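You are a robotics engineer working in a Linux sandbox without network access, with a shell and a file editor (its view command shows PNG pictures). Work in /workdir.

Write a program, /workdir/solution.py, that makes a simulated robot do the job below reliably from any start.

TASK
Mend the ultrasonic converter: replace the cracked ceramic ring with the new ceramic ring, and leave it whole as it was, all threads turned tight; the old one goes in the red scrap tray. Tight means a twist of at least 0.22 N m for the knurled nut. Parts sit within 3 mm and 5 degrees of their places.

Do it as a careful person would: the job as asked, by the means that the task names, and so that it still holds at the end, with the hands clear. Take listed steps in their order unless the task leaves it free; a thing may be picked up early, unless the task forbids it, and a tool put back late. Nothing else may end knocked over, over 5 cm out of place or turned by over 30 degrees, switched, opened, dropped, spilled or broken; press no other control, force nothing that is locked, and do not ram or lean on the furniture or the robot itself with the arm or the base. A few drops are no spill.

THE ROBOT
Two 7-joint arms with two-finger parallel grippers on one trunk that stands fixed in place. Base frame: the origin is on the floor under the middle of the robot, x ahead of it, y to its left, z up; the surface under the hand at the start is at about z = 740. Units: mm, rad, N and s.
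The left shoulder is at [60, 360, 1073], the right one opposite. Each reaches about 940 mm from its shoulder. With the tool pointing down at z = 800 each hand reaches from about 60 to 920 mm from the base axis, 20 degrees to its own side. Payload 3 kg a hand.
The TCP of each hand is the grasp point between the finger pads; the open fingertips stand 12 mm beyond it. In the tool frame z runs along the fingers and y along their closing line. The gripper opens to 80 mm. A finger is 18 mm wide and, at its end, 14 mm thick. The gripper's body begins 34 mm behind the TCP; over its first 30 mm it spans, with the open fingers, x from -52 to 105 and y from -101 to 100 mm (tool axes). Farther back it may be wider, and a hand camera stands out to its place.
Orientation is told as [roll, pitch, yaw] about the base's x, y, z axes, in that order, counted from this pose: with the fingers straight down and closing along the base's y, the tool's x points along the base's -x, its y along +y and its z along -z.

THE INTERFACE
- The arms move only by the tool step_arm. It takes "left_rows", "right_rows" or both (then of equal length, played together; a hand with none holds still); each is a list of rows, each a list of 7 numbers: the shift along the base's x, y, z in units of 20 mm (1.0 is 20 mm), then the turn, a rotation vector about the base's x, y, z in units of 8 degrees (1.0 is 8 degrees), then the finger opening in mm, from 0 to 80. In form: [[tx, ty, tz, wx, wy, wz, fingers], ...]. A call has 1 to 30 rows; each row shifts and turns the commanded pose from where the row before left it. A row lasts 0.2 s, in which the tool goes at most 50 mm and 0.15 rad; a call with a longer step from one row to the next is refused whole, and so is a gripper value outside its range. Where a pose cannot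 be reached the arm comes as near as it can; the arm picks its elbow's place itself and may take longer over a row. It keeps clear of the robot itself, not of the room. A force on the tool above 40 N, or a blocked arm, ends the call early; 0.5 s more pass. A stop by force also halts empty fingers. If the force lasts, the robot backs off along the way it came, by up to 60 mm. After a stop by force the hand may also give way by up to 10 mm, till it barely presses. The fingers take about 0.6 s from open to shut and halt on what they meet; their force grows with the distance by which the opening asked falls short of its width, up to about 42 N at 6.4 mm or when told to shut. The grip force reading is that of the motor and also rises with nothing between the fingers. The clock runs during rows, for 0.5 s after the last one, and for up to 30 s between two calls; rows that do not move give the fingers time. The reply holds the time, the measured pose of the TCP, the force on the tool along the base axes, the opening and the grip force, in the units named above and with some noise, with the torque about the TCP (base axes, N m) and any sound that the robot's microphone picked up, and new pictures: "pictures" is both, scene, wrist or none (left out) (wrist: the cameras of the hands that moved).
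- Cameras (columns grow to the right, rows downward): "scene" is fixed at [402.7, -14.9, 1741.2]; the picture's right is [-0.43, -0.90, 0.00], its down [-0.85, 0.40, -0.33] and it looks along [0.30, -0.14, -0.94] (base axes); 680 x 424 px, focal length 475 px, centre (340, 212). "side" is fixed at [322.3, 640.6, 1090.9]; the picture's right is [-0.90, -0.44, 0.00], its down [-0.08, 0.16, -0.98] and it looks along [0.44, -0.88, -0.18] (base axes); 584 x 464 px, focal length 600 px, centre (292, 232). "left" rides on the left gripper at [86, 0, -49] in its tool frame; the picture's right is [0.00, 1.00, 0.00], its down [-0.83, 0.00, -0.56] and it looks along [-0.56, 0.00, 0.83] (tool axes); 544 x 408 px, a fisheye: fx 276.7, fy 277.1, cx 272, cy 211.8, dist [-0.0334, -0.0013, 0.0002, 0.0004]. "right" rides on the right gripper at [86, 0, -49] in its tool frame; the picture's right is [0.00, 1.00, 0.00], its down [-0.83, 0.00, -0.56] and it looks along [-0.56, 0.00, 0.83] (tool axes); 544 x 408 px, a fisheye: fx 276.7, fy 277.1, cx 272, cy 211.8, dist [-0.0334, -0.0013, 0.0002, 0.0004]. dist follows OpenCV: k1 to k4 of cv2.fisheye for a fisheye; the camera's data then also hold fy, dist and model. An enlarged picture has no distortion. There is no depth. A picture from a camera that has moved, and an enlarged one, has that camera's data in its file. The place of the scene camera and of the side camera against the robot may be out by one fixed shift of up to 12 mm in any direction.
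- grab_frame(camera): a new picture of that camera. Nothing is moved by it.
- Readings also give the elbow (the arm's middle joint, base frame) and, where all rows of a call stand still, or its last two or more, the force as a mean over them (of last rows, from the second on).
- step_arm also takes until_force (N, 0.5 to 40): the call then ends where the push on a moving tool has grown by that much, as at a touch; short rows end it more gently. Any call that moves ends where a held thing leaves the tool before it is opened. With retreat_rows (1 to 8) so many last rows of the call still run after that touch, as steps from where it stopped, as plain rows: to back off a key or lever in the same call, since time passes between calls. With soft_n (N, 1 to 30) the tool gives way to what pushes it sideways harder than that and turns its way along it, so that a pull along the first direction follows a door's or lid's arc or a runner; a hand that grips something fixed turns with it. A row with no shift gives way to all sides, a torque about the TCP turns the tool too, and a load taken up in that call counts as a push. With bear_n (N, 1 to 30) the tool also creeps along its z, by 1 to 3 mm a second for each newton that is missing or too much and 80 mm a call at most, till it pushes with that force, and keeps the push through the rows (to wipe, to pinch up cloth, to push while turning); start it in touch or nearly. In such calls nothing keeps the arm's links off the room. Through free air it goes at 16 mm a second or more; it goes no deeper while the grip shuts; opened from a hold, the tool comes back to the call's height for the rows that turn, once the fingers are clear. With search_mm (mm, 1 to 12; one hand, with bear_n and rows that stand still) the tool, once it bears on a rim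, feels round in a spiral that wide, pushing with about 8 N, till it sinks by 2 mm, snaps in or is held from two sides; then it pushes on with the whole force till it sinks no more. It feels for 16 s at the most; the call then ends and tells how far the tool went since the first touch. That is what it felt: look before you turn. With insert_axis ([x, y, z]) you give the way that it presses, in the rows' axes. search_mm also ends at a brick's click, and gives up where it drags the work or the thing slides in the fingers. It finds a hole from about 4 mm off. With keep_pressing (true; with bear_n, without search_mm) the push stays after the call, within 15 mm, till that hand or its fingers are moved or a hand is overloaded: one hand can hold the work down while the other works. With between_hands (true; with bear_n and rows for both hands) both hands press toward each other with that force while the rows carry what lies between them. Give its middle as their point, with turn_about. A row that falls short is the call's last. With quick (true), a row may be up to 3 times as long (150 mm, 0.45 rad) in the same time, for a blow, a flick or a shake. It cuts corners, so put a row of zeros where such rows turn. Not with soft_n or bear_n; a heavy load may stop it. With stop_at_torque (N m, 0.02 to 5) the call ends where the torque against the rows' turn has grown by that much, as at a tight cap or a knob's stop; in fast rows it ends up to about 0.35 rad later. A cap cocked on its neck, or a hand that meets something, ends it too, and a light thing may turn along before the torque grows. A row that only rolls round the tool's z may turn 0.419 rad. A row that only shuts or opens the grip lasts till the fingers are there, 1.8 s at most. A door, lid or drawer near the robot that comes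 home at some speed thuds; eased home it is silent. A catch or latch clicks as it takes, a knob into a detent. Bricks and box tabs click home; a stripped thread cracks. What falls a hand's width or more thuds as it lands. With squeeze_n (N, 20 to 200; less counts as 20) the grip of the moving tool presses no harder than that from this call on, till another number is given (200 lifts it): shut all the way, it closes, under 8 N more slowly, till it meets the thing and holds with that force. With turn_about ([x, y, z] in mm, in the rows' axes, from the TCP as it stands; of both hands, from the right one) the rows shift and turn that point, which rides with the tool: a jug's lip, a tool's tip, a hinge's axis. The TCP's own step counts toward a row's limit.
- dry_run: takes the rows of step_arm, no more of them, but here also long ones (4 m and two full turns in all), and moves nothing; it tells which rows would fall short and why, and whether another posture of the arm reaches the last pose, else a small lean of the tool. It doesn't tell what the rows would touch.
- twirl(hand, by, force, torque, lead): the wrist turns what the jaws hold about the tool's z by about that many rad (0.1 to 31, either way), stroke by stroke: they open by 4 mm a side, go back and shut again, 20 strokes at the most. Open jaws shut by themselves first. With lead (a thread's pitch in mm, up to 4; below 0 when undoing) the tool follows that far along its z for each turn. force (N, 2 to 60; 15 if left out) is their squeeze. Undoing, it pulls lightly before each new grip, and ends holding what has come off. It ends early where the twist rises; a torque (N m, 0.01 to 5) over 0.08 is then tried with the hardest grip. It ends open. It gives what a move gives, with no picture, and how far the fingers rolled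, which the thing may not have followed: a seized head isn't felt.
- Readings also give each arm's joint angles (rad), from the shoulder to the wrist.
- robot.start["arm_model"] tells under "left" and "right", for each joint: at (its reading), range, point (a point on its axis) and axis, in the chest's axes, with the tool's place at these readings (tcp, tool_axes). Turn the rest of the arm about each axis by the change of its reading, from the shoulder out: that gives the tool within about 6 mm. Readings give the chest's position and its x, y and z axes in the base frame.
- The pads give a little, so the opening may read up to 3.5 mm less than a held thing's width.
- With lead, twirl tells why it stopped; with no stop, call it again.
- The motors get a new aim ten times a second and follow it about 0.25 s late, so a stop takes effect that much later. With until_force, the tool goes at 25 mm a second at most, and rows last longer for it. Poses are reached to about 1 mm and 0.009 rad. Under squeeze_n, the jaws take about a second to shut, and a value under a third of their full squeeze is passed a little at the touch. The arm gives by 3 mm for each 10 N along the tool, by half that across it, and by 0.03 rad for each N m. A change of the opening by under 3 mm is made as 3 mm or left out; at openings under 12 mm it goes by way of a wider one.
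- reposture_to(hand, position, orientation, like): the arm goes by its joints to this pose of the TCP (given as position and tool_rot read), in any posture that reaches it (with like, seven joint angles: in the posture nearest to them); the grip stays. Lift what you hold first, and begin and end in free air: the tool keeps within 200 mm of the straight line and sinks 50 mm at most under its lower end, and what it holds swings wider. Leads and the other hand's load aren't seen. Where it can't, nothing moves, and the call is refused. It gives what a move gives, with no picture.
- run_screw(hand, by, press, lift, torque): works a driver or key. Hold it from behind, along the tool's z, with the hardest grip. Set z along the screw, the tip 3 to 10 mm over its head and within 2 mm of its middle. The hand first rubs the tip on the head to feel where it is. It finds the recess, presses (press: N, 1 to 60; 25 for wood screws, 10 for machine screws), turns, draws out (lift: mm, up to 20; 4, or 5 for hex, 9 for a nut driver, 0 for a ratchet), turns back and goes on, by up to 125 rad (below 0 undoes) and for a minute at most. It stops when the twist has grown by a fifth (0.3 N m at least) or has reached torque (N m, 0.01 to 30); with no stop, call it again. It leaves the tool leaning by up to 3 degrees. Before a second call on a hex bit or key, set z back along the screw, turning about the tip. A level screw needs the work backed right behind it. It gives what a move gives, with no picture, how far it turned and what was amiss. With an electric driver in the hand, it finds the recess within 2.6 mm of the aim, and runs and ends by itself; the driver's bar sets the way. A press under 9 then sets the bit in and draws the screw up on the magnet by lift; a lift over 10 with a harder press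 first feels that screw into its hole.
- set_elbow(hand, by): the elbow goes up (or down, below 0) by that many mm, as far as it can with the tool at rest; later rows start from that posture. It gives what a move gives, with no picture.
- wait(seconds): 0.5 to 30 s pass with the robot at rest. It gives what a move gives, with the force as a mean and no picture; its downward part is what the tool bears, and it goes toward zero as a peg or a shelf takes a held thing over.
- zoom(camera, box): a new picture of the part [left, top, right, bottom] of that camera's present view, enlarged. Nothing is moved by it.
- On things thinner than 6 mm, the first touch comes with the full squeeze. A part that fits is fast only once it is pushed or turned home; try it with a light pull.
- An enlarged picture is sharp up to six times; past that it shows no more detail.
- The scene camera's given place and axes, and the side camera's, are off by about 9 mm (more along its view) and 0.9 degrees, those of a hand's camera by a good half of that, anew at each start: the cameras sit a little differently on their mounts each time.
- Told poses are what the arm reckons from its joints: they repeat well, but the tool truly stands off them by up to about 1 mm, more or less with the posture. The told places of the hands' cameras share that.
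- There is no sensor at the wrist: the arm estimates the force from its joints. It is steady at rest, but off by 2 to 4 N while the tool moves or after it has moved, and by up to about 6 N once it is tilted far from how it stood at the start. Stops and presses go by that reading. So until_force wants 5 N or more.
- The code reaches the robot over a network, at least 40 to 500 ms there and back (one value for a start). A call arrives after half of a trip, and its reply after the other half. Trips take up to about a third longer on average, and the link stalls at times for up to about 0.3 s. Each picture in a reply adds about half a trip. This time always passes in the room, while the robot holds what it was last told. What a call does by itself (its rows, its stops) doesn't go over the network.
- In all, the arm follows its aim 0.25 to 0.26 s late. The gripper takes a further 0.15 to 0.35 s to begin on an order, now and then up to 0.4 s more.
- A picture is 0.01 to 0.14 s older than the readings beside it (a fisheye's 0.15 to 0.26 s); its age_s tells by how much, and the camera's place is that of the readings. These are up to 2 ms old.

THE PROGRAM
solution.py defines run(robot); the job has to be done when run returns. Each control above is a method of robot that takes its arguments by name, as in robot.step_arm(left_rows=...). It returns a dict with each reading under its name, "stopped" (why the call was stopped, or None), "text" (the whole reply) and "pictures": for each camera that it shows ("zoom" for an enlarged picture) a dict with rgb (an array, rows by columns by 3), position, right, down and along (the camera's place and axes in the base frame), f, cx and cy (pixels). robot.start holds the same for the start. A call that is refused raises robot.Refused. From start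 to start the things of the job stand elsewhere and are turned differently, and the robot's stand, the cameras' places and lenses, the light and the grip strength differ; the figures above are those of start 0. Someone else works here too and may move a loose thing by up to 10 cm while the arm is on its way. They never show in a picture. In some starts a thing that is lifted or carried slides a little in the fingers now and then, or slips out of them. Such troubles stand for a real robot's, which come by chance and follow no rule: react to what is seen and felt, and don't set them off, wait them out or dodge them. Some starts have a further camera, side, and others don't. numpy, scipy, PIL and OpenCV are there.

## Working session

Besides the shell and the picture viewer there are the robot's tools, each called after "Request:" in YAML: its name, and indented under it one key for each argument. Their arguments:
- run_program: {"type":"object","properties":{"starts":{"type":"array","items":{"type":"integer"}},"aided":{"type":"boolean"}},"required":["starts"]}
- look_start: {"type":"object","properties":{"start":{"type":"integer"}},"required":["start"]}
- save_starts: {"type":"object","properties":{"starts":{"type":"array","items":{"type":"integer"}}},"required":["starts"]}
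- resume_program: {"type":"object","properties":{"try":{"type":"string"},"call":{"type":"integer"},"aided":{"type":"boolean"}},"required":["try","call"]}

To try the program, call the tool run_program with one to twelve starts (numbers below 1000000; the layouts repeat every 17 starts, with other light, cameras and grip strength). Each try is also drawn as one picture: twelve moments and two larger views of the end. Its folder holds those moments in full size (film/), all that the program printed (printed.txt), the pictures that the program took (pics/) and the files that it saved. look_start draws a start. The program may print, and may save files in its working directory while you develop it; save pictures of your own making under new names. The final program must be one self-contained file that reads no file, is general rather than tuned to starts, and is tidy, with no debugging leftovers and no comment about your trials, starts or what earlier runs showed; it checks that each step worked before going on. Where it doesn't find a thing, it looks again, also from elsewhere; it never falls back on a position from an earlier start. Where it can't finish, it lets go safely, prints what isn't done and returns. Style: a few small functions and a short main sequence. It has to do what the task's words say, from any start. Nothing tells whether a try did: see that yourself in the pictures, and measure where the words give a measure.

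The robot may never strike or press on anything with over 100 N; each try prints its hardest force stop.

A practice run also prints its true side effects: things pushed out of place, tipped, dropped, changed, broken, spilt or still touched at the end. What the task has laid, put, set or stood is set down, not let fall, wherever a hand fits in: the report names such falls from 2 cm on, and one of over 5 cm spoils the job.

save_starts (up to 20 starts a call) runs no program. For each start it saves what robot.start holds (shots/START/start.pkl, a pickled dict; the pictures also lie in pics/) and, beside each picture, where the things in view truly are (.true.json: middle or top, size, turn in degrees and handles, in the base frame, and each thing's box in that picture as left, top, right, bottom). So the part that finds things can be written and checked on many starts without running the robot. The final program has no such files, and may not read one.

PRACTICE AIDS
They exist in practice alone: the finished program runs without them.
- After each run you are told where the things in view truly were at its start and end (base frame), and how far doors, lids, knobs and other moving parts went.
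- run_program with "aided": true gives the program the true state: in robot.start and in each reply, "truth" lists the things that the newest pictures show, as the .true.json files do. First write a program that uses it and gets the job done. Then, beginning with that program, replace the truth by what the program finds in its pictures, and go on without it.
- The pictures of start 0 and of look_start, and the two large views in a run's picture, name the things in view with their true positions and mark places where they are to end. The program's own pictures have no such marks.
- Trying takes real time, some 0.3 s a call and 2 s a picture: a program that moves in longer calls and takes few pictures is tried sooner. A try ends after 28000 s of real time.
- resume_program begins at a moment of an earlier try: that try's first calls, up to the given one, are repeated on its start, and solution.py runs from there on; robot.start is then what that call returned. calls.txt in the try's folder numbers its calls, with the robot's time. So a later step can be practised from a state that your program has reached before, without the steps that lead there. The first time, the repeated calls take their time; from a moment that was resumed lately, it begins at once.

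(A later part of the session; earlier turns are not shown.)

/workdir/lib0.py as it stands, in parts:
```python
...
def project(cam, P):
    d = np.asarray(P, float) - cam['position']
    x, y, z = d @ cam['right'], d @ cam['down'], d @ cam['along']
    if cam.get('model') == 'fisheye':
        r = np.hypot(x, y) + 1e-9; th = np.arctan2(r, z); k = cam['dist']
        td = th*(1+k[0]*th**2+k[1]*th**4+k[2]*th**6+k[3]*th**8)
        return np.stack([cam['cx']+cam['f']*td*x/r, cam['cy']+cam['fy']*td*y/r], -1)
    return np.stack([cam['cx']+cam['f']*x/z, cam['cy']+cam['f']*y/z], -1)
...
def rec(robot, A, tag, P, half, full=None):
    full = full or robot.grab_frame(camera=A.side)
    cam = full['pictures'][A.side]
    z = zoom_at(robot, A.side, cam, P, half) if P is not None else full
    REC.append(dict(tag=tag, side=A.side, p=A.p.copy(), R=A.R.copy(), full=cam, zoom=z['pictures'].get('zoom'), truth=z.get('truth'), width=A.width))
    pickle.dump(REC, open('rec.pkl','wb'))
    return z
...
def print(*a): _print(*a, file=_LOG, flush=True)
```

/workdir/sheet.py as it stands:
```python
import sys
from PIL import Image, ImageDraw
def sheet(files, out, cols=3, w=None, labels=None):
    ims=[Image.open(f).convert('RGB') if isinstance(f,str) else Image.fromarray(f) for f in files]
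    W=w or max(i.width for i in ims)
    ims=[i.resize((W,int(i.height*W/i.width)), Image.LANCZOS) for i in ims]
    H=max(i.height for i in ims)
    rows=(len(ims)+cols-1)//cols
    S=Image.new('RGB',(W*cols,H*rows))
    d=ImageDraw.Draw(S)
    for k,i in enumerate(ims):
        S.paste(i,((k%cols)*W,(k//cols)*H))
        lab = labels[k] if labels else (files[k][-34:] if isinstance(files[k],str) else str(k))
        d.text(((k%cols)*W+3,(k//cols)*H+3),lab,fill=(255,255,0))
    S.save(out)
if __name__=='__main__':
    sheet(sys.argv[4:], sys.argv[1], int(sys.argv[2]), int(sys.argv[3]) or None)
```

```bash
cd /workdir && cat > t1.py <<'E'
import pickle,json,numpy as np,cv2,sys
exec(open('lib0.py').read().split("_LOG=")[0])
from sheet import sheet
ims=[]
def samp(cam,P):
    uv=project(cam,np.array(P,float)).round().astype(int).reshape(-1,2); h,w=cam['rgb'].shape[:2]
    return np.median(cam['rgb'][uv[:,1].clip(0,h-1),uv[:,0].clip(0,w-1)],0).astype(int)
for i in range(17):
    s=pickle.load(open(f'shots/{i}/start.pkl','rb')); T={}
    for c in ('scene','left','right'):
        for t in json.load(open(f'shots/{i}/pics/000_{c}.true.json'))['things']: T[t['name']]=t
    C=T['converter cover']['centre']; tr=T['red scrap tray']['top']
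    out=[]
    for c in ('right','left','scene'):
        cam=s['pictures'][c]
        out.append('%s %s %s'%(samp(cam,[[x,y,740] for x in range(560,800,20) for y in range(-450,300,20)]),samp(cam,[[C[0]+a,C[1]+b,z] for a in(-10,10) for b in (-10,10) for z in (830,850,870)]),samp(cam,[[tr[0]+a,tr[1]+b,744] for a in(-20,0,20) for b in (-20,0,20)])))
    print(i,' | '.join(out), s['left_position'], s['right_position'], s['chest position'][2])
    ims.append(s['pictures']['right']['rgb'])
sheet(ims,'v/a.png',6,320)
E
python3 t1.py | sed 's/  */ /g;s/\[ /[/g'
```

```text
0 [95 129 105] [24 52 88] [134 39 39] | [97 135 112] [23 53 91] [134 52 52] | [100 141 118] [58 91 144] [139 40 40] [491.9, 174.9, 1133.9] [548.3, -346.4, 1157.7] 1073.0
1 [156 202 159] [38 76 122] [215 68 66] | [132 163 128] [39 73 115] [177 62 62] | [129 163 126] [56 95 152] [174 48 45] [551.5, 243.9, 1153.0] [548.2, -294.5, 1099.9] 1073.1
2 [109 147 116] [26 55 92] [156 47 47] | [121 155 125] [33 64 108] [167 59 59] | [103 135 107] [61 82 123] [143 39 37] [549.9, 215.0, 1156.8] [496.3, -264.9, 1171.9] 1073.1
3 [101 141 118] [26 56 96] [141 44 45] | [115 155 128] [30 53 75] [160 61 61] | [104 143 120] [63 83 102] [141 42 42] [469.7, 233.5, 1092.6] [522.8, -243.5, 1130.2] 1073.0
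4 [111 142 106] [26 53 85] [154 40 37] | [104 137 108] [27 56 91] [140 53 53] | [113 148 113] [53 78 122] [156 43 41] [533.4, 149.2, 1108.3] [417.1, -328.9, 1171.7] 1072.9
5 [108 148 119] [27 56 97] [157 44 45] | [104 141 113] [28 57 95] [148 52 53] | [111 144 112] [58 84 135] [159 42 41] [583.4, 132.4, 1110.4] [460.2, -297.3, 1135.7] 1073.0
6 [128 167 133] [37 71 112] [181 51 50] | [125 154 124] [38 65 109] [170 53 53] | [111 149 117] [63 88 133] [153 48 47] [527.8, 205.7, 1169.3] [582.6, -293.0, 1128.2] 1073.0
7 [108 145 115] [29 59 101] [153 47 48] | [108 141 111] [28 55 92] [148 51 50] | [102 133 105] [35 64 103] [141 42 41] [498.3, 189.0, 1108.9] [572.3, -197.1, 1146.1] 1073.0
8 [130 170 135] [38 70 110] [185 54 52] | [120 159 128] [45 82 139] [169 52 51] | [119 162 131] [58 84 135] [169 48 48] [669.4, 142.1, 1182.4] [561.8, -336.8, 1116.3] 1072.9
9 [97 131 106] [28 56 89] [133 42 43] | [97 132 108] [24 56 95] [140 52 54] | [90 121 96] [46 71 115] [127 34 34] [643.9, 253.2, 1175.3] [563.6, -240.6, 1083.4] 1072.9
10 [119 156 124] [32 61 103] [164 50 49] | [127 144 105] [40 66 96] [182 54 48] | [115 150 121] [57 82 123] [163 46 46] [608.4, 195.8, 1113.5] [572.8, -221.6, 1143.0] 1073.1
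11 [89 117 90] [28 57 98] [124 38 36] | [101 130 100] [26 56 91] [142 54 52] | [100 129 97] [65 86 124] [134 40 35] [602.3, 133.3, 1131.7] [539.2, -252.2, 1152.5] 1072.9
12 [113 143 111] [30 57 93] [162 45 44] | [127 151 116] [35 66 104] [173 58 55] | [123 151 118] [75 100 152] [169 46 44] [593.1, 155.1, 1182.8] [498.2, -285.8, 1174.3] 1072.8
13 [117 155 128] [34 64 111] [164 52 54] | [102 131 106] [29 58 99] [143 52 52] | [126 135 98] [78 94 132] [163 37 32] [523.4, 218.0, 1103.3] [615.4, -275.9, 1165.8] 1073.0
14 [104 135 107] [33 33 33] [145 42 42] | [134 168 133] [38 72 114] [184 63 60] | [118 146 113] [35 62 100] [165 45 42] [642.2, 245.7, 1101.5] [466.1, -280.0, 1086.7] 1073.1
15 [110 141 115] [32 59 99] [151 41 43] | [129 167 138] [36 71 118] [177 63 65] | [105 138 112] [54 82 131] [146 38 39] [641.3, 169.6, 1109.7] [528.2, -225.4, 1153.3] 1072.9
16 [116 151 120] [35 58 96] [169 49 48] | [102 136 112] [26 56 95] [146 53 54] | [115 146 113] [58 87 142] [160 39 37] [584.2, 190.0, 1190.6] [509.9, -267.6, 1107.0] 1073.2
```

View /workdir/v/a.png

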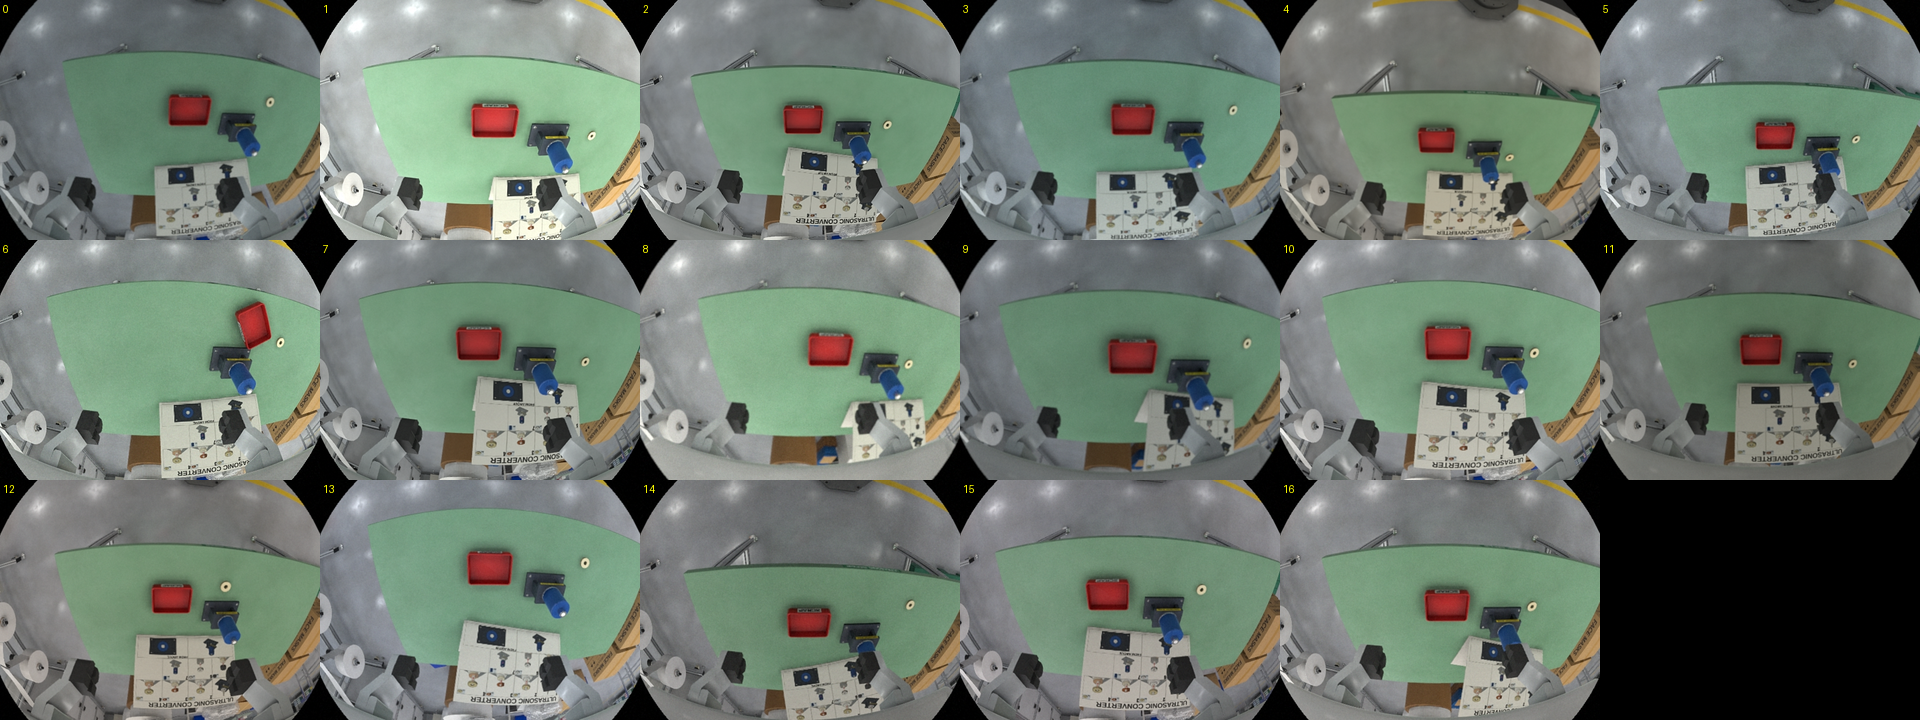

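```bash
cd /workdir && cat > vis0.py <<'E'
import numpy as np, cv2, pickle
from scipy.optimize import least_squares
from scipy.spatial.transform import Rotation
def project(cam, points):
    d = np.asarray(points, float) - cam['position']
    x, y, z = d @ cam['right'], d @ cam['down'], d @ cam['along']
    if cam.get('model') == 'fisheye':
        r = np.hypot(x, y) + 1e-9
        t = np.arctan2(r, z)
        s = t * np.polyval([*cam['dist'][::-1], 1], t * t) / r
        return np.stack([cam['cx'] + cam['f'] * s * x, cam['cy'] + cam['fy'] * s * y], -1)
    z = np.maximum(z, 1e-3)
    return np.stack([cam['cx'] + cam['f'] * x / z, cam['cy'] + cam['f'] * y / z], -1)
def corrected(cam, mount):
    axes = np.column_stack([cam['right'], cam['down'], cam['along']])
    right, down, along = (axes @ Rotation.from_rotvec(mount[3:]).as_matrix()).T
    return dict(cam, position=cam['position'] + axes @ mount[:3], right=right, down=down, along=along)
def plane(xy, z, half, res):
    steps = np.arange(-round(half / res), round(half / res) + 1) * res
    x, y = np.meshgrid(xy[0] + steps, xy[1] + steps, indexing='ij')
    return np.stack([x, y, np.full_like(x, z)], -1)
def sample(cam, points):
    uv = project(cam, points).astype(np.float32)
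    return cv2.remap(cam['rgb'].astype(np.float32), uv[..., 0], uv[..., 1], cv2.INTER_LINEAR, borderMode=cv2.BORDER_REPLICATE)
def rim_map(cam, xy, z, radii, reach, res):
    pad = int(max(radii) / res) + 6
    n = round(reach / res)
    view = np.log(cv2.GaussianBlur(sample(cam, plane(xy, z, (n + pad) * res, res)), (0, 0), 1.2) + 20)
    gx, gy = np.gradient(view, axis=(0, 1))
    xx, yy, xy2 = (gx * gx).sum(2), (gy * gy).sum(2), 2 * (gx * gy).sum(2)
    size = xx + yy + 0.025 ** 2
    x, y = np.mgrid[-pad:pad + 1, -pad:pad + 1]
    band = sum(np.exp(-0.5 * (np.hypot(x, y) - r / res) ** 2) / np.sqrt(r) for r in radii)
    band, angle = band / band.sum(), 2 * np.arctan2(y, x)
    score = cv2.filter2D((xx - yy) / size, -1, band * np.cos(angle)) + cv2.filter2D(xy2 / size, -1, band * np.sin(angle))
    return score[pad:-pad, pad:-pad]
def peak(score, xy, res):
    i, j = np.unravel_index(score.argmax(), score.shape)
    near = np.maximum(score - 0.8 * score[i, j], 0) + 1e-12
    x, y = np.indices(score.shape)
    near *= np.hypot(x - i, y - j) < 4
    at = np.array([(near * x).sum(), (near * y).sum()]) / near.sum()
    return np.asarray(xy) + (at - len(score) // 2) * res, score[i, j]
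def find_rims(cam, rims, xy, reach, res=0.25):
    return peak(np.mean([rim_map(cam, xy, z, radii, reach, res) for z, radii in rims], 0), xy, res)
E
cat > t2.py <<'E'
from vis0 import *
from sheet import sheet
ims=[];lab=[]
for s in (1,4,13):
    R=pickle.load(open(f'runs/012_start{s}/rec.pkl','rb'))
    for r in R:
        if r['tag']!='cover': continue
        C=[t for t in r['truth'] if t['name']=='converter cover'][0]['centre'][:2]
        for z in (906,890):
            ims.append(sample(r['zoom'],plane(C,z,45,0.3)).astype(np.uint8)); lab.append(f"{s} {r['p']} {z}")
sheet(ims,'v/a.png',8,240,lab)
E
python3 t2.py
```

```text
(no output)
```

View /workdir/v/a.png

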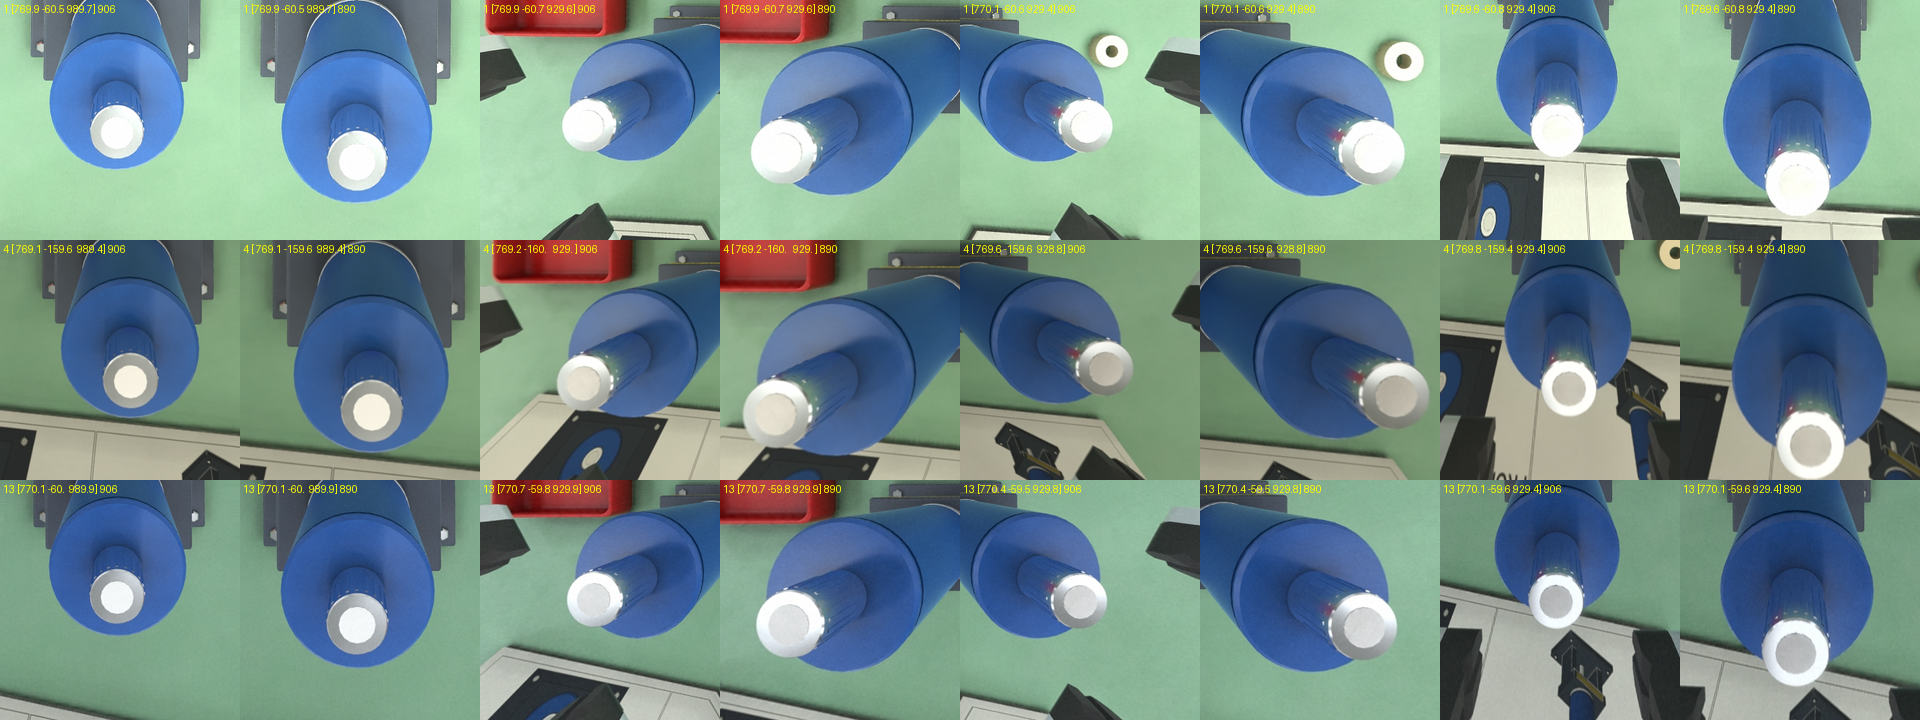

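```bash
cd /workdir && cat >> vis0.py <<'E'
def calibrate(views, rims, xy, z):
    mount, xy = np.zeros(6), np.array(xy, float)
    for reach, res in ((22, 0.5), (5, 0.25), (2, 0.2)):
        found = [find_rims(corrected(v, mount), rims, xy, reach, res) for v in views]
        seen = [project(corrected(v, mount), [*f[0], z]) for v, f in zip(views, found)]
        def misfit(q):
            off = [(project(corrected(v, q[:6]), [*q[6:], z]) - uv) / v['f'] * np.linalg.norm(v['position'] - [*xy, z]) / 0.2 for v, uv in zip(views, seen)]
            return np.concatenate([*off, q[:3] / 4, q[3:6] / 0.008])
        fit = least_squares(misfit, [*mount, *xy], loss='soft_l1', x_scale=[1,1,1,.01,.01,.01,1,1])
        mount, xy = fit.x[:6], fit.x[6:]
    return mount, xy, fit.fun[:-6]*0.2, [f[1] for f in found]
E
cat > t2.py <<'E'
from vis0 import *
import time
np.set_printoptions(precision=2,suppress=True,linewidth=200)
M={}
for s in (1,2,3,4,5,6,7,9,11,13,17,34):
    R=pickle.load(open(f'runs/012_start{s}/rec.pkl','rb'))
    V=[r['zoom'] for r in R if r['tag']=='cover']
    C=np.array([t for t in R[0]['truth'] if t['name']=='converter cover'][0]['centre'][:2])
    t=time.time()
    m,xy,res,sc=calibrate(V,[(906,(10,6))],C+[5,-5],906)
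    M[s]=m
    print(s,m[:3],np.degrees(m[3:]),xy-C,res,np.array(sc),'%.1f'%(time.time()-t))
pickle.dump(M,open('mounts.pkl','wb'))
E
python3 t2.py
```

```text
1 [ 0.06 -3.06 -3.22] [0.16 0.08 0.05] [ 0.38 -0.84] [ 0.02 -0.03 -0.02 -0.07  0.02 -0.07 -0.01  0.23] [0.73 0.58 0.58 0.49] 0.2
2 [-0.09  2.68 -4.13] [0.02 0.3  0.18] [-0.62 -0.42] [ 0.06 -0.02 -0.05 -0.01 -0.02 -0.08  0.01  0.13] [0.87 0.73 0.73 0.86] 0.1
3 [ 3.44  1.37 -0.54] [-0.03  0.14  0.04] [-0.82 -0.31] [ 0.02 -0.   -0.01  0.07 -0.04  0.02  0.03 -0.09] [0.91 0.81 0.7  0.81] 0.1
4 [-2.12 -5.03  1.42] [ 0.07 -0.5  -0.18] [1.56 0.32] [-0.07  0.   -0.    0.06 -0.04  0.02  0.11 -0.1 ] [0.91 0.62 0.67 0.84] 0.2
5 [ -0.21  -2.28 -13.9 ] [ 0.23 -0.25 -0.15] [ 0.56 -0.75] [-0.05 -0.04 -0.03  0.02 -0.04 -0.03  0.15  0.05] [0.91 0.67 0.72 0.82] 0.2
6 [ 0.2   2.56 -2.37] [-0.02 -0.17 -0.12] [ 0.81 -1.06] [-0.04 -0.01 -0.03 -0.06  0.02 -0.07  0.04  0.21] [0.8  0.66 0.71 0.76] 0.1
7 [-1.98 -1.08  5.54] [-0.06 -0.    0.04] [-0.36 -1.54] [ 0.01  0.02  0.    0.03 -0.02  0.03  0.   -0.09] [0.9  0.67 0.7  0.84] 0.1
9 [  4.38   2.14 -11.11] [0.06 0.19 0.05] [0.79 0.01] [ 0.02 -0.03  0.07  0.08 -0.01  0.12 -0.07 -0.2 ] [0.91 0.88 0.73 0.88] 0.2
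11 [ -1.97   5.55 -10.5 ] [0.02 0.11 0.12] [ 0.42 -1.96] [ 0.04 -0.03 -0.04  0.02 -0.04 -0.04  0.04  0.05] [0.83 0.78 0.78 0.89] 0.2
13 [0.63 0.2  3.93] [-0.11 -0.14 -0.11] [-0.35 -0.9 ] [-0.03  0.03 -0.06 -0.07  0.01 -0.13  0.09  0.24] [0.9  0.68 0.7  0.84] 0.2
17 [-0.58  3.62 -5.78] [ 0.01 -0.17 -0.09] [-0.3  -1.26] [-0.03 -0.02 -0.07  0.05 -0.06 -0.06  0.24  0.04] [0.9  0.76 0.73 0.87] 0.2
34 [-4.56 -0.19 12.1 ] [-0.11 -0.31 -0.12] [0.49 0.35] [-0.04  0.03  0.07 -0.13  0.11  0.05 -0.17  0.04] [0.89 0.66 0.67 0.8 ] 0.2
```

```bash
cd /workdir && cat > t3.py <<'E'
from vis0 import *
np.set_printoptions(precision=2,suppress=True,linewidth=200)
M=pickle.load(open('mounts.pkl','rb'))
P={'knurled nut':((15,5.3),14),'steel back block':((19,7.0),18),'ceramic ring':((19,7.5),8),'copper electrode':((19,7.5),2),'converter cover':((10,6),94),'cover':((10,6),94)}
out={}
for s in (2,3,5,6,7,9,13):
    for r in pickle.load(open(f'runs/013_start{s}/rec.pkl','rb')):
        w=r['tag'].split(' ',1)
        if len(w)<2 or w[0] in('lifted','wiggled') or r['side']!='right': continue
        name='converter cover' if w[1]=='cover' else w[1]
        ts=[t for t in r['truth'] if t['name']==name]
        if not ts: continue
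        t=min(ts,key=lambda t:np.hypot(*(np.array(t['centre'][:2])-r['p'][:2])))
        if np.hypot(*(np.array(t['centre'][:2])-r['p'][:2]))>30: continue
        radii,h=P[name]; z=t['foot_top_z'][0]+h; xy=np.array(t['centre'][:2])+[3*(name=='copper electrode'),0]
        cam=corrected(r['zoom'],M[s])
        f,sc=find_rims(cam,[(z,radii)],xy,12)
        zs=np.arange(-6,6.1,0.5); zb=zs[np.argmax([find_rims(cam,[(z+d,radii)],xy,8)[1] for d in zs])]
        rr=[]
        for r0 in radii:
            rs=r0+np.arange(-1.5,1.5,0.1); rr.append(rs[np.argmax([find_rims(cam,[(z,[q])],f,0.3,0.15)[1] for q in rs])])
        out.setdefault(r['tag'],[]).append([s,*(f-xy),sc,zb,*rr,*((f-r['p'][:2]) if w[0]=='held' else [])])
for k,v in out.items(): print(k); print(np.array(v))
E
python3 t3.py
```

```text
held cover
[[ 2.    0.49  0.6   0.54 -1.5   9.6   6.    0.19 -0.8 ]
 [ 3.    0.23  0.28  0.57 -2.    9.6   6.    0.03  0.08]
 [ 5.    0.82 -0.46  0.49 -3.5   9.4   5.9   0.52 -0.86]
 [ 6.    1.46 -0.4   0.57 -1.    9.8   6.3   1.26 -0.8 ]
 [ 7.    0.08 -1.42  0.48 -1.5   9.6   6.2  -0.02 -0.42]
 [ 9.    0.96  0.18  0.5  -3.5   9.4   5.8   0.86 -0.02]
 [13.   -0.36 -1.19  0.51 -1.5   9.6   6.   -0.06 -0.79]]
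parked converter cover
[[ 2.    0.23 -0.24  0.86  0.   10.    6.  ]
 [ 3.    0.24 -0.18  0.84 -3.   10.    6.  ]
 [ 5.    0.58 -0.69  0.78 -4.5   9.9   5.9 ]
 [ 6.    1.05 -1.3   0.86  0.5  10.2   6.  ]
 [ 7.   -1.02 -1.4   0.74 -3.   10.    5.9 ]
 [ 9.    1.4   0.2   0.87  0.   10.    6.  ]
 [13.    0.19 -1.25  0.83 -2.5  10.1   6.  ]]
stack knurled nut
[[ 2.   -0.8  -0.43  0.66  0.   15.    5.5 ]
 [ 3.   -0.49 -0.18  0.64  0.5  15.1   5.5 ]
 [ 5.    0.81 -0.71  0.72 -1.   14.9   5.4 ]
 [ 6.    0.72 -1.16  0.66  2.   15.3   5.6 ]
 [ 7.   -0.29 -1.42  0.75  0.5  15.    5.5 ]
 [ 9.    0.33  0.11  0.68  0.   15.    5.5 ]
 [13.   -0.27 -0.72  0.71  1.   15.1   5.5 ]]
held knurled nut
[[ 2.   -1.1  -0.04  0.69 -1.5  14.6   5.2   0.1  -0.84]
 [ 3.   -0.58  0.35  0.72 -0.5  14.9   5.3  -0.58  0.25]
 [ 5.    0.57 -0.74  0.73 -1.   14.8   5.3   0.37 -0.84]
 [ 6.    1.98 -0.39  0.7   1.   15.3   5.5   1.38 -0.99]
 [ 7.   -0.65 -0.87  0.69 -0.5  14.9   5.3   0.05 -0.47]
 [ 9.    0.89  0.81  0.77  0.   15.1   5.3   0.99  0.31]
 [13.    0.93 -1.39  0.77  0.   15.    5.4   0.83 -1.09]]
parked knurled nut
[[ 2.   -0.38 -0.18  0.91  0.5  15.1   5.3 ]
 [ 3.   -0.41 -0.04  0.9   0.5  15.1   5.3 ]
 [ 5.    0.2  -0.56  0.93 -1.5  14.9   5.2 ]
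 [ 6.    1.34 -0.67  0.84  1.5  15.3   5.4 ]
 [ 9.    1.36  0.74  0.9   0.5  15.    5.2 ]
 [13.   -0.48 -1.37  0.91  0.5  15.1   5.3 ]]
stack steel back block
[[ 2.   -0.52 -0.65  0.58  0.   18.9   7.5 ]
 [ 3.   -0.53 -0.34  0.6   0.5  19.    7.5 ]
 [ 5.    0.33 -0.8   0.6  -1.   18.8   7.4 ]
 [ 6.    0.6  -1.13  0.55  2.   19.3   7.6 ]
 [ 7.   -0.5  -1.59  0.58  0.   19.    7.5 ]
 [ 9.    0.77  0.03  0.58  0.   18.9   7.4 ]
 [13.   -0.43 -0.81  0.61  1.   19.1   7.5 ]]
held steel back block
[[ 2.   -0.56 -0.64  0.76 -0.5  18.9   7.4  -0.16 -1.14]
 [ 3.    0.41  0.47  0.79  0.5  19.    7.4   0.31 -0.23]
 [ 5.   -0.59 -0.38  0.71 -1.5  18.5   7.2   0.51 -0.58]
 [ 6.    2.84 -1.19  0.51  2.   19.6   7.7   2.54 -0.69]
 [ 7.   -0.13 -1.34  0.75  0.   18.9   7.4  -0.03 -0.64]
 [ 9.    0.45 -0.06  0.74  0.   18.9   7.3   0.55 -0.16]
 [13.    0.58 -0.73  0.74  1.   19.3   7.5   1.28 -1.03]]
parked steel back block
[[ 2.   -0.77 -0.37  0.84  0.5  19.    7.4 ]
 [ 3.   -0.43  0.6   0.86  0.   19.    7.4 ]
 [ 5.   -0.09 -0.31  0.85 -1.   18.8   7.3 ]
 [ 6.    1.18 -0.35  0.78  2.   19.3   7.5 ]
 [ 7.   -0.87 -0.91  0.88  0.5  19.1   7.4 ]
 [ 9.    0.64  0.17  0.86  0.5  19.    7.3 ]
 [13.   -0.12 -1.11  0.84  1.   19.1   7.4 ]]
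stack ceramic ring
[[ 2.   -0.78 -0.59  0.68  0.   19.    6.7 ]
 [ 3.   -0.44 -0.43  0.69  0.   19.    7.5 ]
 [ 5.    0.71 -0.62  0.67 -1.5  18.9   7.5 ]
 [ 6.    0.3  -1.4   0.67  1.   19.2   6.7 ]
 [ 7.   -0.51 -1.7   0.69  0.   19.    7.5 ]
 [ 9.    0.65 -0.    0.68 -0.5  19.    6.7 ]
 [13.   -0.29 -0.81  0.7   0.   19.    7.4 ]]
held ceramic ring
[[ 2.   -0.36 -0.42  0.78  0.5  19.1   7.5  -0.26 -0.82]
 [ 3.    0.86  0.07  0.8   0.5  19.2   7.5   0.76  0.27]
 [ 5.    0.4  -0.32  0.61 -1.   18.8   7.3   1.   -0.82]
 [ 6.    0.93 -0.61  0.64  1.   19.4   7.6   1.03 -1.11]
 [ 7.   -0.77 -0.91  0.72  0.   19.    7.5  -0.87 -0.31]
 [ 9.    0.7   0.    0.74 -1.   18.8   7.3   1.1  -0.4 ]
 [13.    0.87 -0.69  0.67  0.5  19.3   7.6   1.17 -0.79]]
parked ceramic ring
[[ 2.    0.24 -0.13  0.97  0.   19.1   7.4 ]
 [ 3.   -0.09 -0.34  0.97  0.5  19.1   7.4 ]
 [ 5.    0.63 -0.15  0.92 -0.5  18.9   7.3 ]
 [ 6.    0.4  -1.07  0.91  2.   19.3   7.5 ]
 [ 7.   -0.09 -0.62  0.97  0.5  19.1   7.4 ]
 [ 9.    1.28  0.21  0.97  0.   19.    7.3 ]
 [13.    0.12 -0.96  0.92  1.   19.1   7.4 ]]
stack copper electrode
[[ 2.   -1.37  0.15  0.61  0.   19.    7.5 ]
 [ 3.   -0.52 -0.39  0.6   0.   19.    7.5 ]
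 [ 6.    0.51 -0.83  0.61  1.   19.2   7.4 ]
 [ 7.   -1.22 -1.35  0.57  1.   19.2   7.5 ]
 [ 9.    0.34  0.4   0.61  0.   19.    7.1 ]]
```

```bash
cd /workdir && cat > t4.py <<'E'
from vis0 import *
from sheet import sheet
M=pickle.load(open('mounts.pkl','rb'))
ims=[];lab=[]
for s in (2,4):
    R=pickle.load(open(f'runs/012_start{s}/rec.pkl','rb'))
    C=np.array([t for t in R[0]['truth'] if t['name']=='converter cover'][0]['centre'][:2])
    for k,z in ((0,750),(0,806),(2,750),(2,806)):
        im=sample(corrected(R[k]['full'],M[s]),plane(C,z,120,0.5)).astype(np.uint8).copy()
        for d in range(-100,101,20):
            cv2.line(im,(240+2*d,0),(240+2*d,480),(255,255,0) if d else (255,0,0),1) if d%40==0 else None; cv2.line(im,(0,240+2*d),(480,240+2*d),(255,255,0) if d else (255,0,0),1) if d%40==0 else None
        ims.append(im); lab.append(f'{s} {k} {z}')
sheet(ims,'v/a.png',4,None,lab)
E
python3 t4.py
```

```text
(no output)
```

View /workdir/v/a.png

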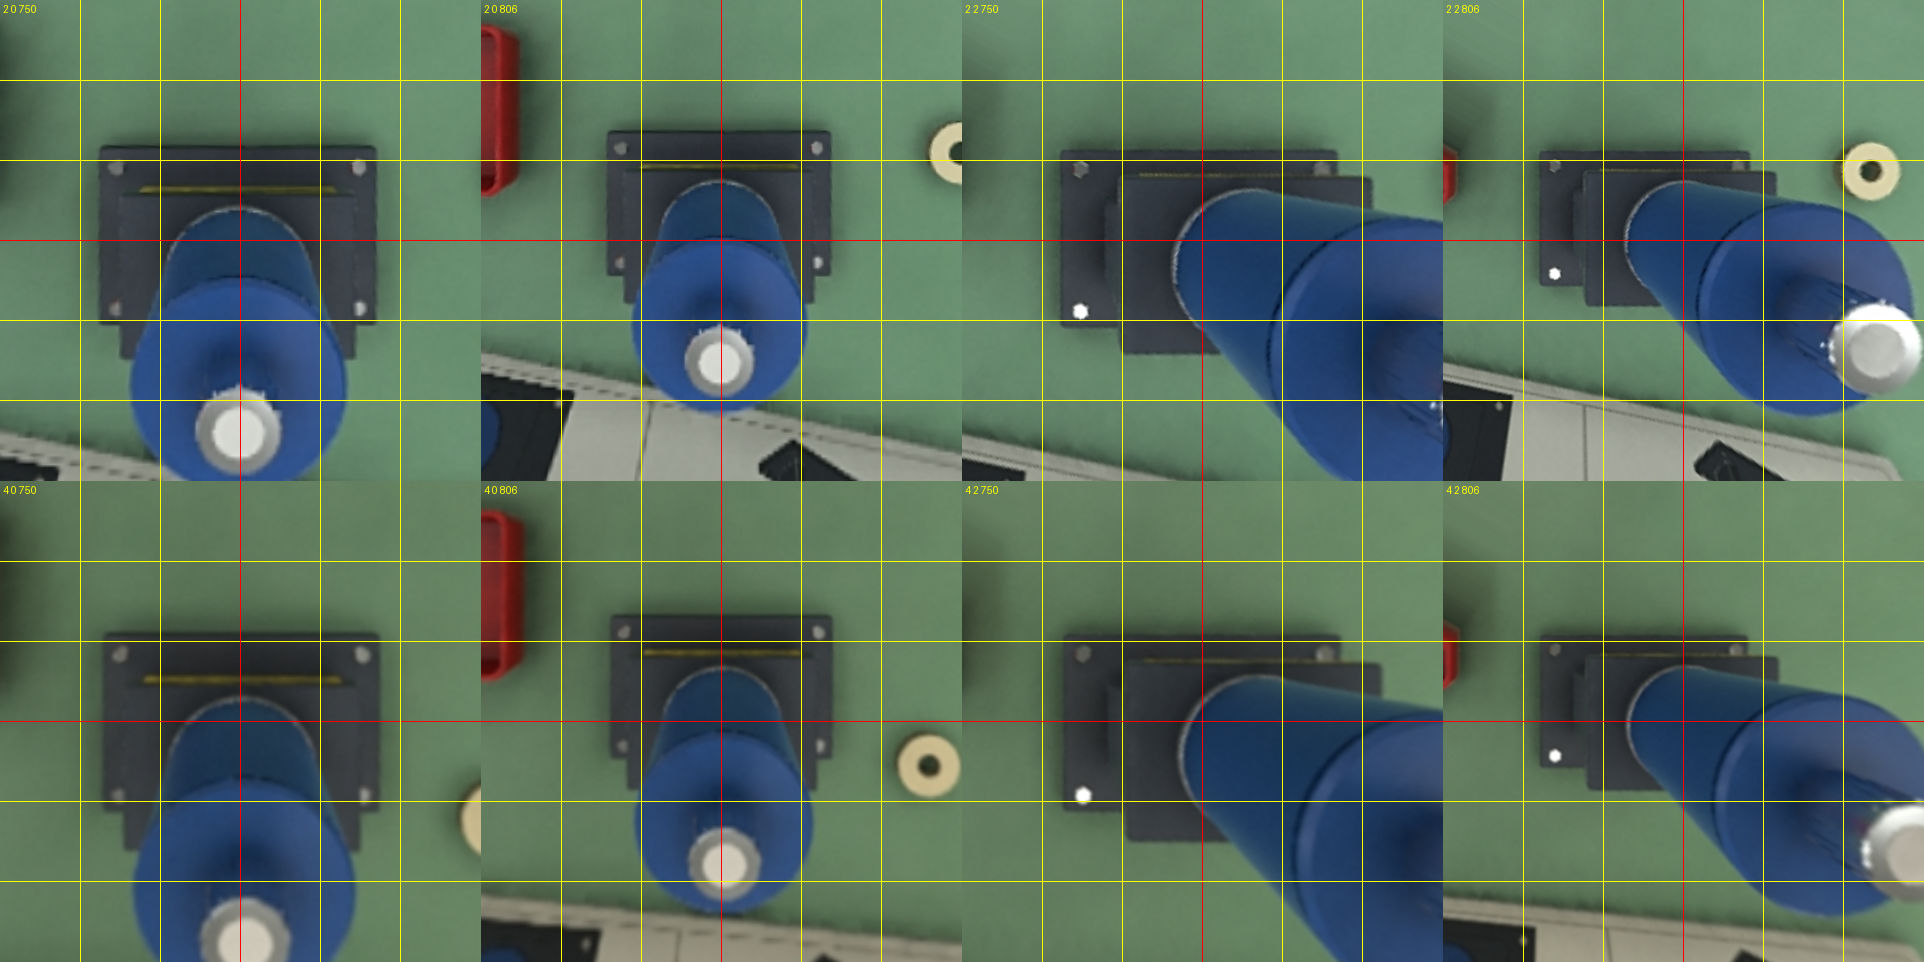

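```bash
cd /workdir && cat > t5.py <<'E'
from vis0 import *
from sheet import sheet
import glob
np.set_printoptions(precision=2,suppress=True,linewidth=200)
M=pickle.load(open('mounts.pkl','rb'))
P={'knurled nut':((15,5.3),14),'steel back block':((19,7.0),18),'ceramic ring':((19,7.5),8),'copper electrode':((19,7.5),2),'converter cover':((27,14),78)}
def hue(v):
    l=np.log(v+8.); return np.stack([l[...,0]-l[...,1],l[...,2]-l[...,1],l[...,1]],-1)
out={}
for s in (2,3,5,6,7,9,13):
    st=pickle.load(open(f'shots/{s}/start.pkl','rb'))
    ref=np.median(hue(sample(st['pictures']['right'],plane((700,-200),740,150,5))).reshape(-1,3),0)
    for r in pickle.load(open(f'runs/013_start{s}/rec.pkl','rb')):
        w=r['tag'].split(' ',1)
        if len(w)<2 or w[0] not in('stack','parked') or r['side']!='right': continue
        name=w[1]; ts=[t for t in r['truth'] if t['name']==name]
        if not ts: continue
        t=min(ts,key=lambda t:np.hypot(*(np.array(t['centre'][:2])-r['p'][:2])))
        if np.hypot(*(np.array(t['centre'][:2])-r['p'][:2]))>30: continue
        radii,h=P[name]; z=t['foot_top_z'][0]+h; xy=np.array(t['centre'][:2])+[3*(name=='copper electrode'),0]
        g=plane(xy,z,radii[0],0.5); d=np.hypot(*(g[...,:2]-xy).transpose(2,0,1))
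        v=hue(sample(corrected(r['zoom'],M[s]),g))[(d>radii[1]+2)&(d<radii[0]-2)]-ref
        out.setdefault(r['tag'],[]).append(np.median(v,0))
        if w[0]=='parked':
            v=hue(sample(corrected(r['full'],M[s]),plane(xy,740,60,1))).reshape(-1,3)-ref; v=v[np.hypot(v[:,0],v[:,1])<0.2]
            out.setdefault('table lo',[]).append(np.percentile(v,3,axis=0)); out.setdefault('table hi',[]).append(np.percentile(v,97,axis=0))
        if r['tag']=='stack knurled nut':
            cam=corrected(r['full'],M[s]); 
            out.setdefault('stand',[]).append(np.median(hue(sample(cam,plane(xy+[0,-40],806,4,1))).reshape(-1,3),0)-ref)
            T=[t for t in r['truth'] if t['name']=='red scrap tray']
            tr=(640,-3) if s==6 else xy+[-60,-190]
            out.setdefault('tray',[]).append(np.median(hue(sample(cam,plane(tr,744,20,1))).reshape(-1,3),0)-ref)
            out.setdefault('floor',[]).append(np.median(hue(sample(cam,plane((480,-100),740,20,1))).reshape(-1,3),0)-ref)
            out.setdefault('leaflet',[]).append(np.median(hue(sample(cam,plane((1000,-150),740,40,1))).reshape(-1,3),0)-ref)
for k,v in out.items(): print(k, np.mean(v,0), np.min(v,0), np.max(v,0))
m=st['arm_model']['right']; print(m)
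r=[r for r in pickle.load(open('runs/013_start7/rec.pkl','rb')) if r['tag']=='parked knurled nut'][0]
r2=[r for r in pickle.load(open('runs/013_start14/rec.pkl','rb')) if r['tag']=='parked ceramic ring'][0]
sheet([r['full']['rgb'],sample(corrected(r['full'],M[7]),plane((607,-88),754,30,0.1)).astype(np.uint8),r2['full']['rgb']],'v/a.png',3,544)
E
python3 t5.py
```

```text
parked converter cover [-0.19  0.69 -0.57] [-0.21  0.68 -0.66] [-0.18  0.71 -0.47]
table lo [-0.04 -0.03 -0.81] [-0.05 -0.05 -1.38] [-0.03 -0.01 -0.38]
table hi [ 0.05  0.04 -0.06] [ 0.01  0.01 -0.19] [0.08 0.08 0.1 ]
stack knurled nut [0.25 0.19 0.39] [0.24 0.16 0.26] [0.27 0.21 0.52]
stand [ 0.18  0.29 -0.69] [ 0.17  0.28 -0.73] [ 0.18  0.3  -0.61]
tray [ 1.32  0.19 -0.97] [ 1.29  0.16 -1.03] [ 1.34  0.21 -0.88]
floor [ 0.01 -0.   -0.05] [-0.   -0.01 -0.21] [ 0.02 -0.    0.07]
leaflet [ 0.22  0.14 -0.48] [ 0.18  0.13 -1.18] [ 0.24  0.16 -0.02]
parked knurled nut [0.25 0.18 0.05] [ 0.24  0.15 -0.16] [0.26 0.2  0.22]
stack steel back block [ 0.23  0.23 -0.65] [ 0.22  0.19 -0.72] [ 0.24  0.24 -0.61]
parked steel back block [ 0.23  0.23 -0.49] [ 0.22  0.19 -0.67] [ 0.24  0.25 -0.36]
stack ceramic ring [ 0.3  -0.    0.16] [ 0.29 -0.02  0.06] [0.31 0.   0.32]
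parked ceramic ring [0.3  0.   0.22] [ 0.29 -0.01  0.14] [0.31 0.01 0.35]
stack copper electrode [ 0.77 -0.45 -0.55] [ 0.75 -0.48 -0.62] [ 0.78 -0.43 -0.5 ]
{'at': [0.09652, -0.00349, 0.05376, 1.82753, 0.0, 1.31772, 0.14957], 'range': [[-2.86234, 2.86234], [-1.72788, 1.72788], [-2.86234, 2.86234], [0.10472, 3.03687], [-2.86234, 2.86234], [-0.57596, 3.12414], [-3.64774, 2.07694]], 'point': [[60.0, -360.0, 0.0], [60.0, -360.0, 0.0], [58.9, -360.1, 316.0], [140.5, -347.7, 316.3], [528.5, -289.0, 299.9], [528.5, -289.0, 299.9], [615.4, -275.8, 192.9]], 'axis': [[0.0, 0.0, 1.0], [-0.0964, 0.9953, 0.0], [-0.0035, -0.0003, 1.0], [-0.1498, 0.9887, -0.0002], [0.9572, 0.1449, -0.2506], [-0.1498, 0.9887, -0.0002], [-0.0003, -0.0002, -1.0]], 'slides': [False, False, False, False, False, False, False], 'tcp': [615.4, -275.8, 92.9], 'tool_axes': [[-1.0, -0.0007, 0.0003], [-0.0007, 1.0, -0.0002], [-0.0003, -0.0002, -1.0]]}
```

View /workdir/v/a.png

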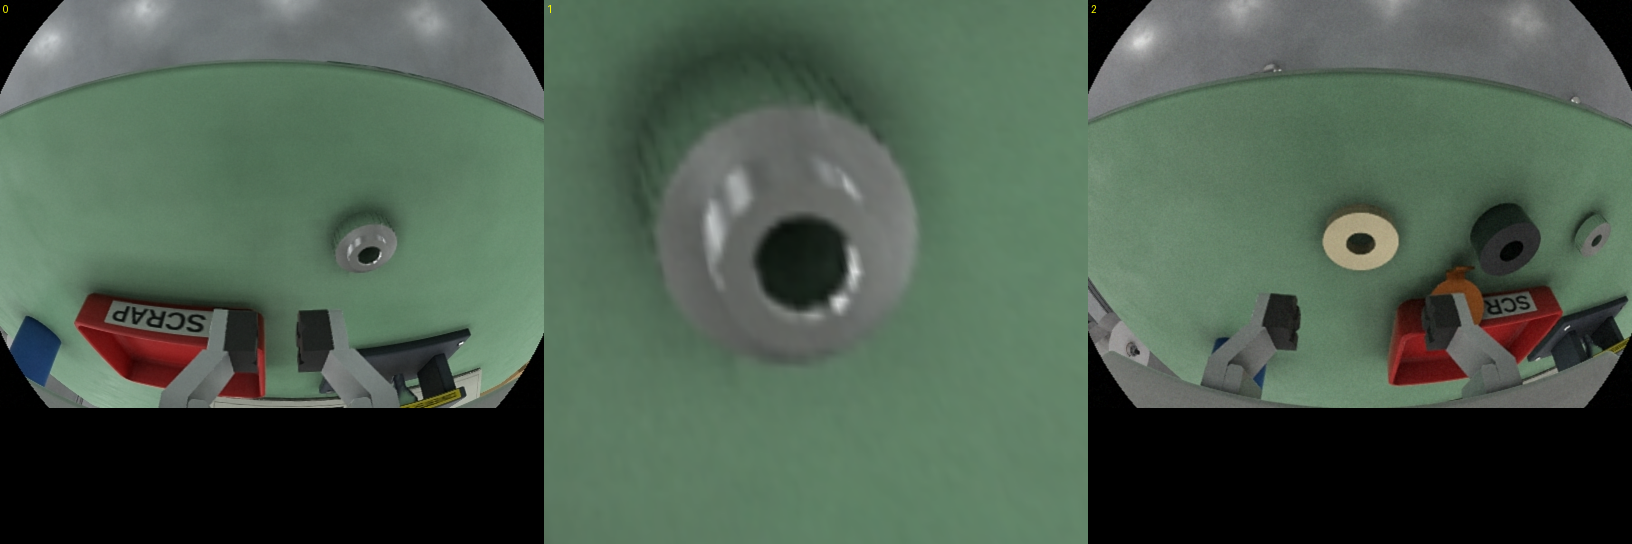

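```bash
cd /workdir && cat > t6.py <<'E'
from vis0 import *
from sheet import sheet
np.set_printoptions(precision=2,suppress=True,linewidth=200)
M=pickle.load(open('mounts.pkl','rb'))
r=[r for r in pickle.load(open('runs/013_start7/rec.pkl','rb')) if r['tag']=='parked knurled nut'][0]
cam=corrected(r['full'],M[7]); h,sc=find_rims(cam,[(754,(5.4,))],(607,-88),4); print('hole',h,sc)
print([(z,round(float(find_rims(cam,[(z,(15,))],h,0.3)[1]),2)) for z in np.arange(748,754.1,0.5)])
ims=[]
for s in (2,3,6,9):
  for r in pickle.load(open(f'runs/013_start{s}/rec.pkl','rb')):
    if r['tag'] in('stack copper electrode','stack knurled nut'):
        cam=corrected(r['zoom'],M[s]); C=r['p'][:2]
        c,_=find_rims(cam,[(838,(19,7.5))] if 'copper' in r['tag'] else [(878,(15,5.4))],C,4)
        z,y=np.meshgrid(np.arange(860,826,-0.1),np.arange(-15,15,0.1),indexing='ij')
        im=sample(cam,np.stack([np.full_like(z,c[0]-25),c[1]+y,z],-1)).astype(np.uint8).copy()
        cv2.rectangle(im,(90,60),(210,240),(255,255,0),1); ims.append(im)
sheet(ims,'v/a.png',8,None)
E
python3 t6.py
```

```text
hole [605.76 -89.73] 0.8850554
[(np.float64(748.0), 0.26), (np.float64(748.5), 0.3), (np.float64(749.0), 0.37), (np.float64(749.5), 0.49), (np.float64(750.0), 0.63), (np.float64(750.5), 0.72), (np.float64(751.0), 0.71), (np.float64(751.5), 0.67), (np.float64(752.0), 0.55), (np.float64(752.5), 0.4), (np.float64(753.0), 0.25), (np.float64(753.5), 0.17), (np.float64(754.0), 0.13)]
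```

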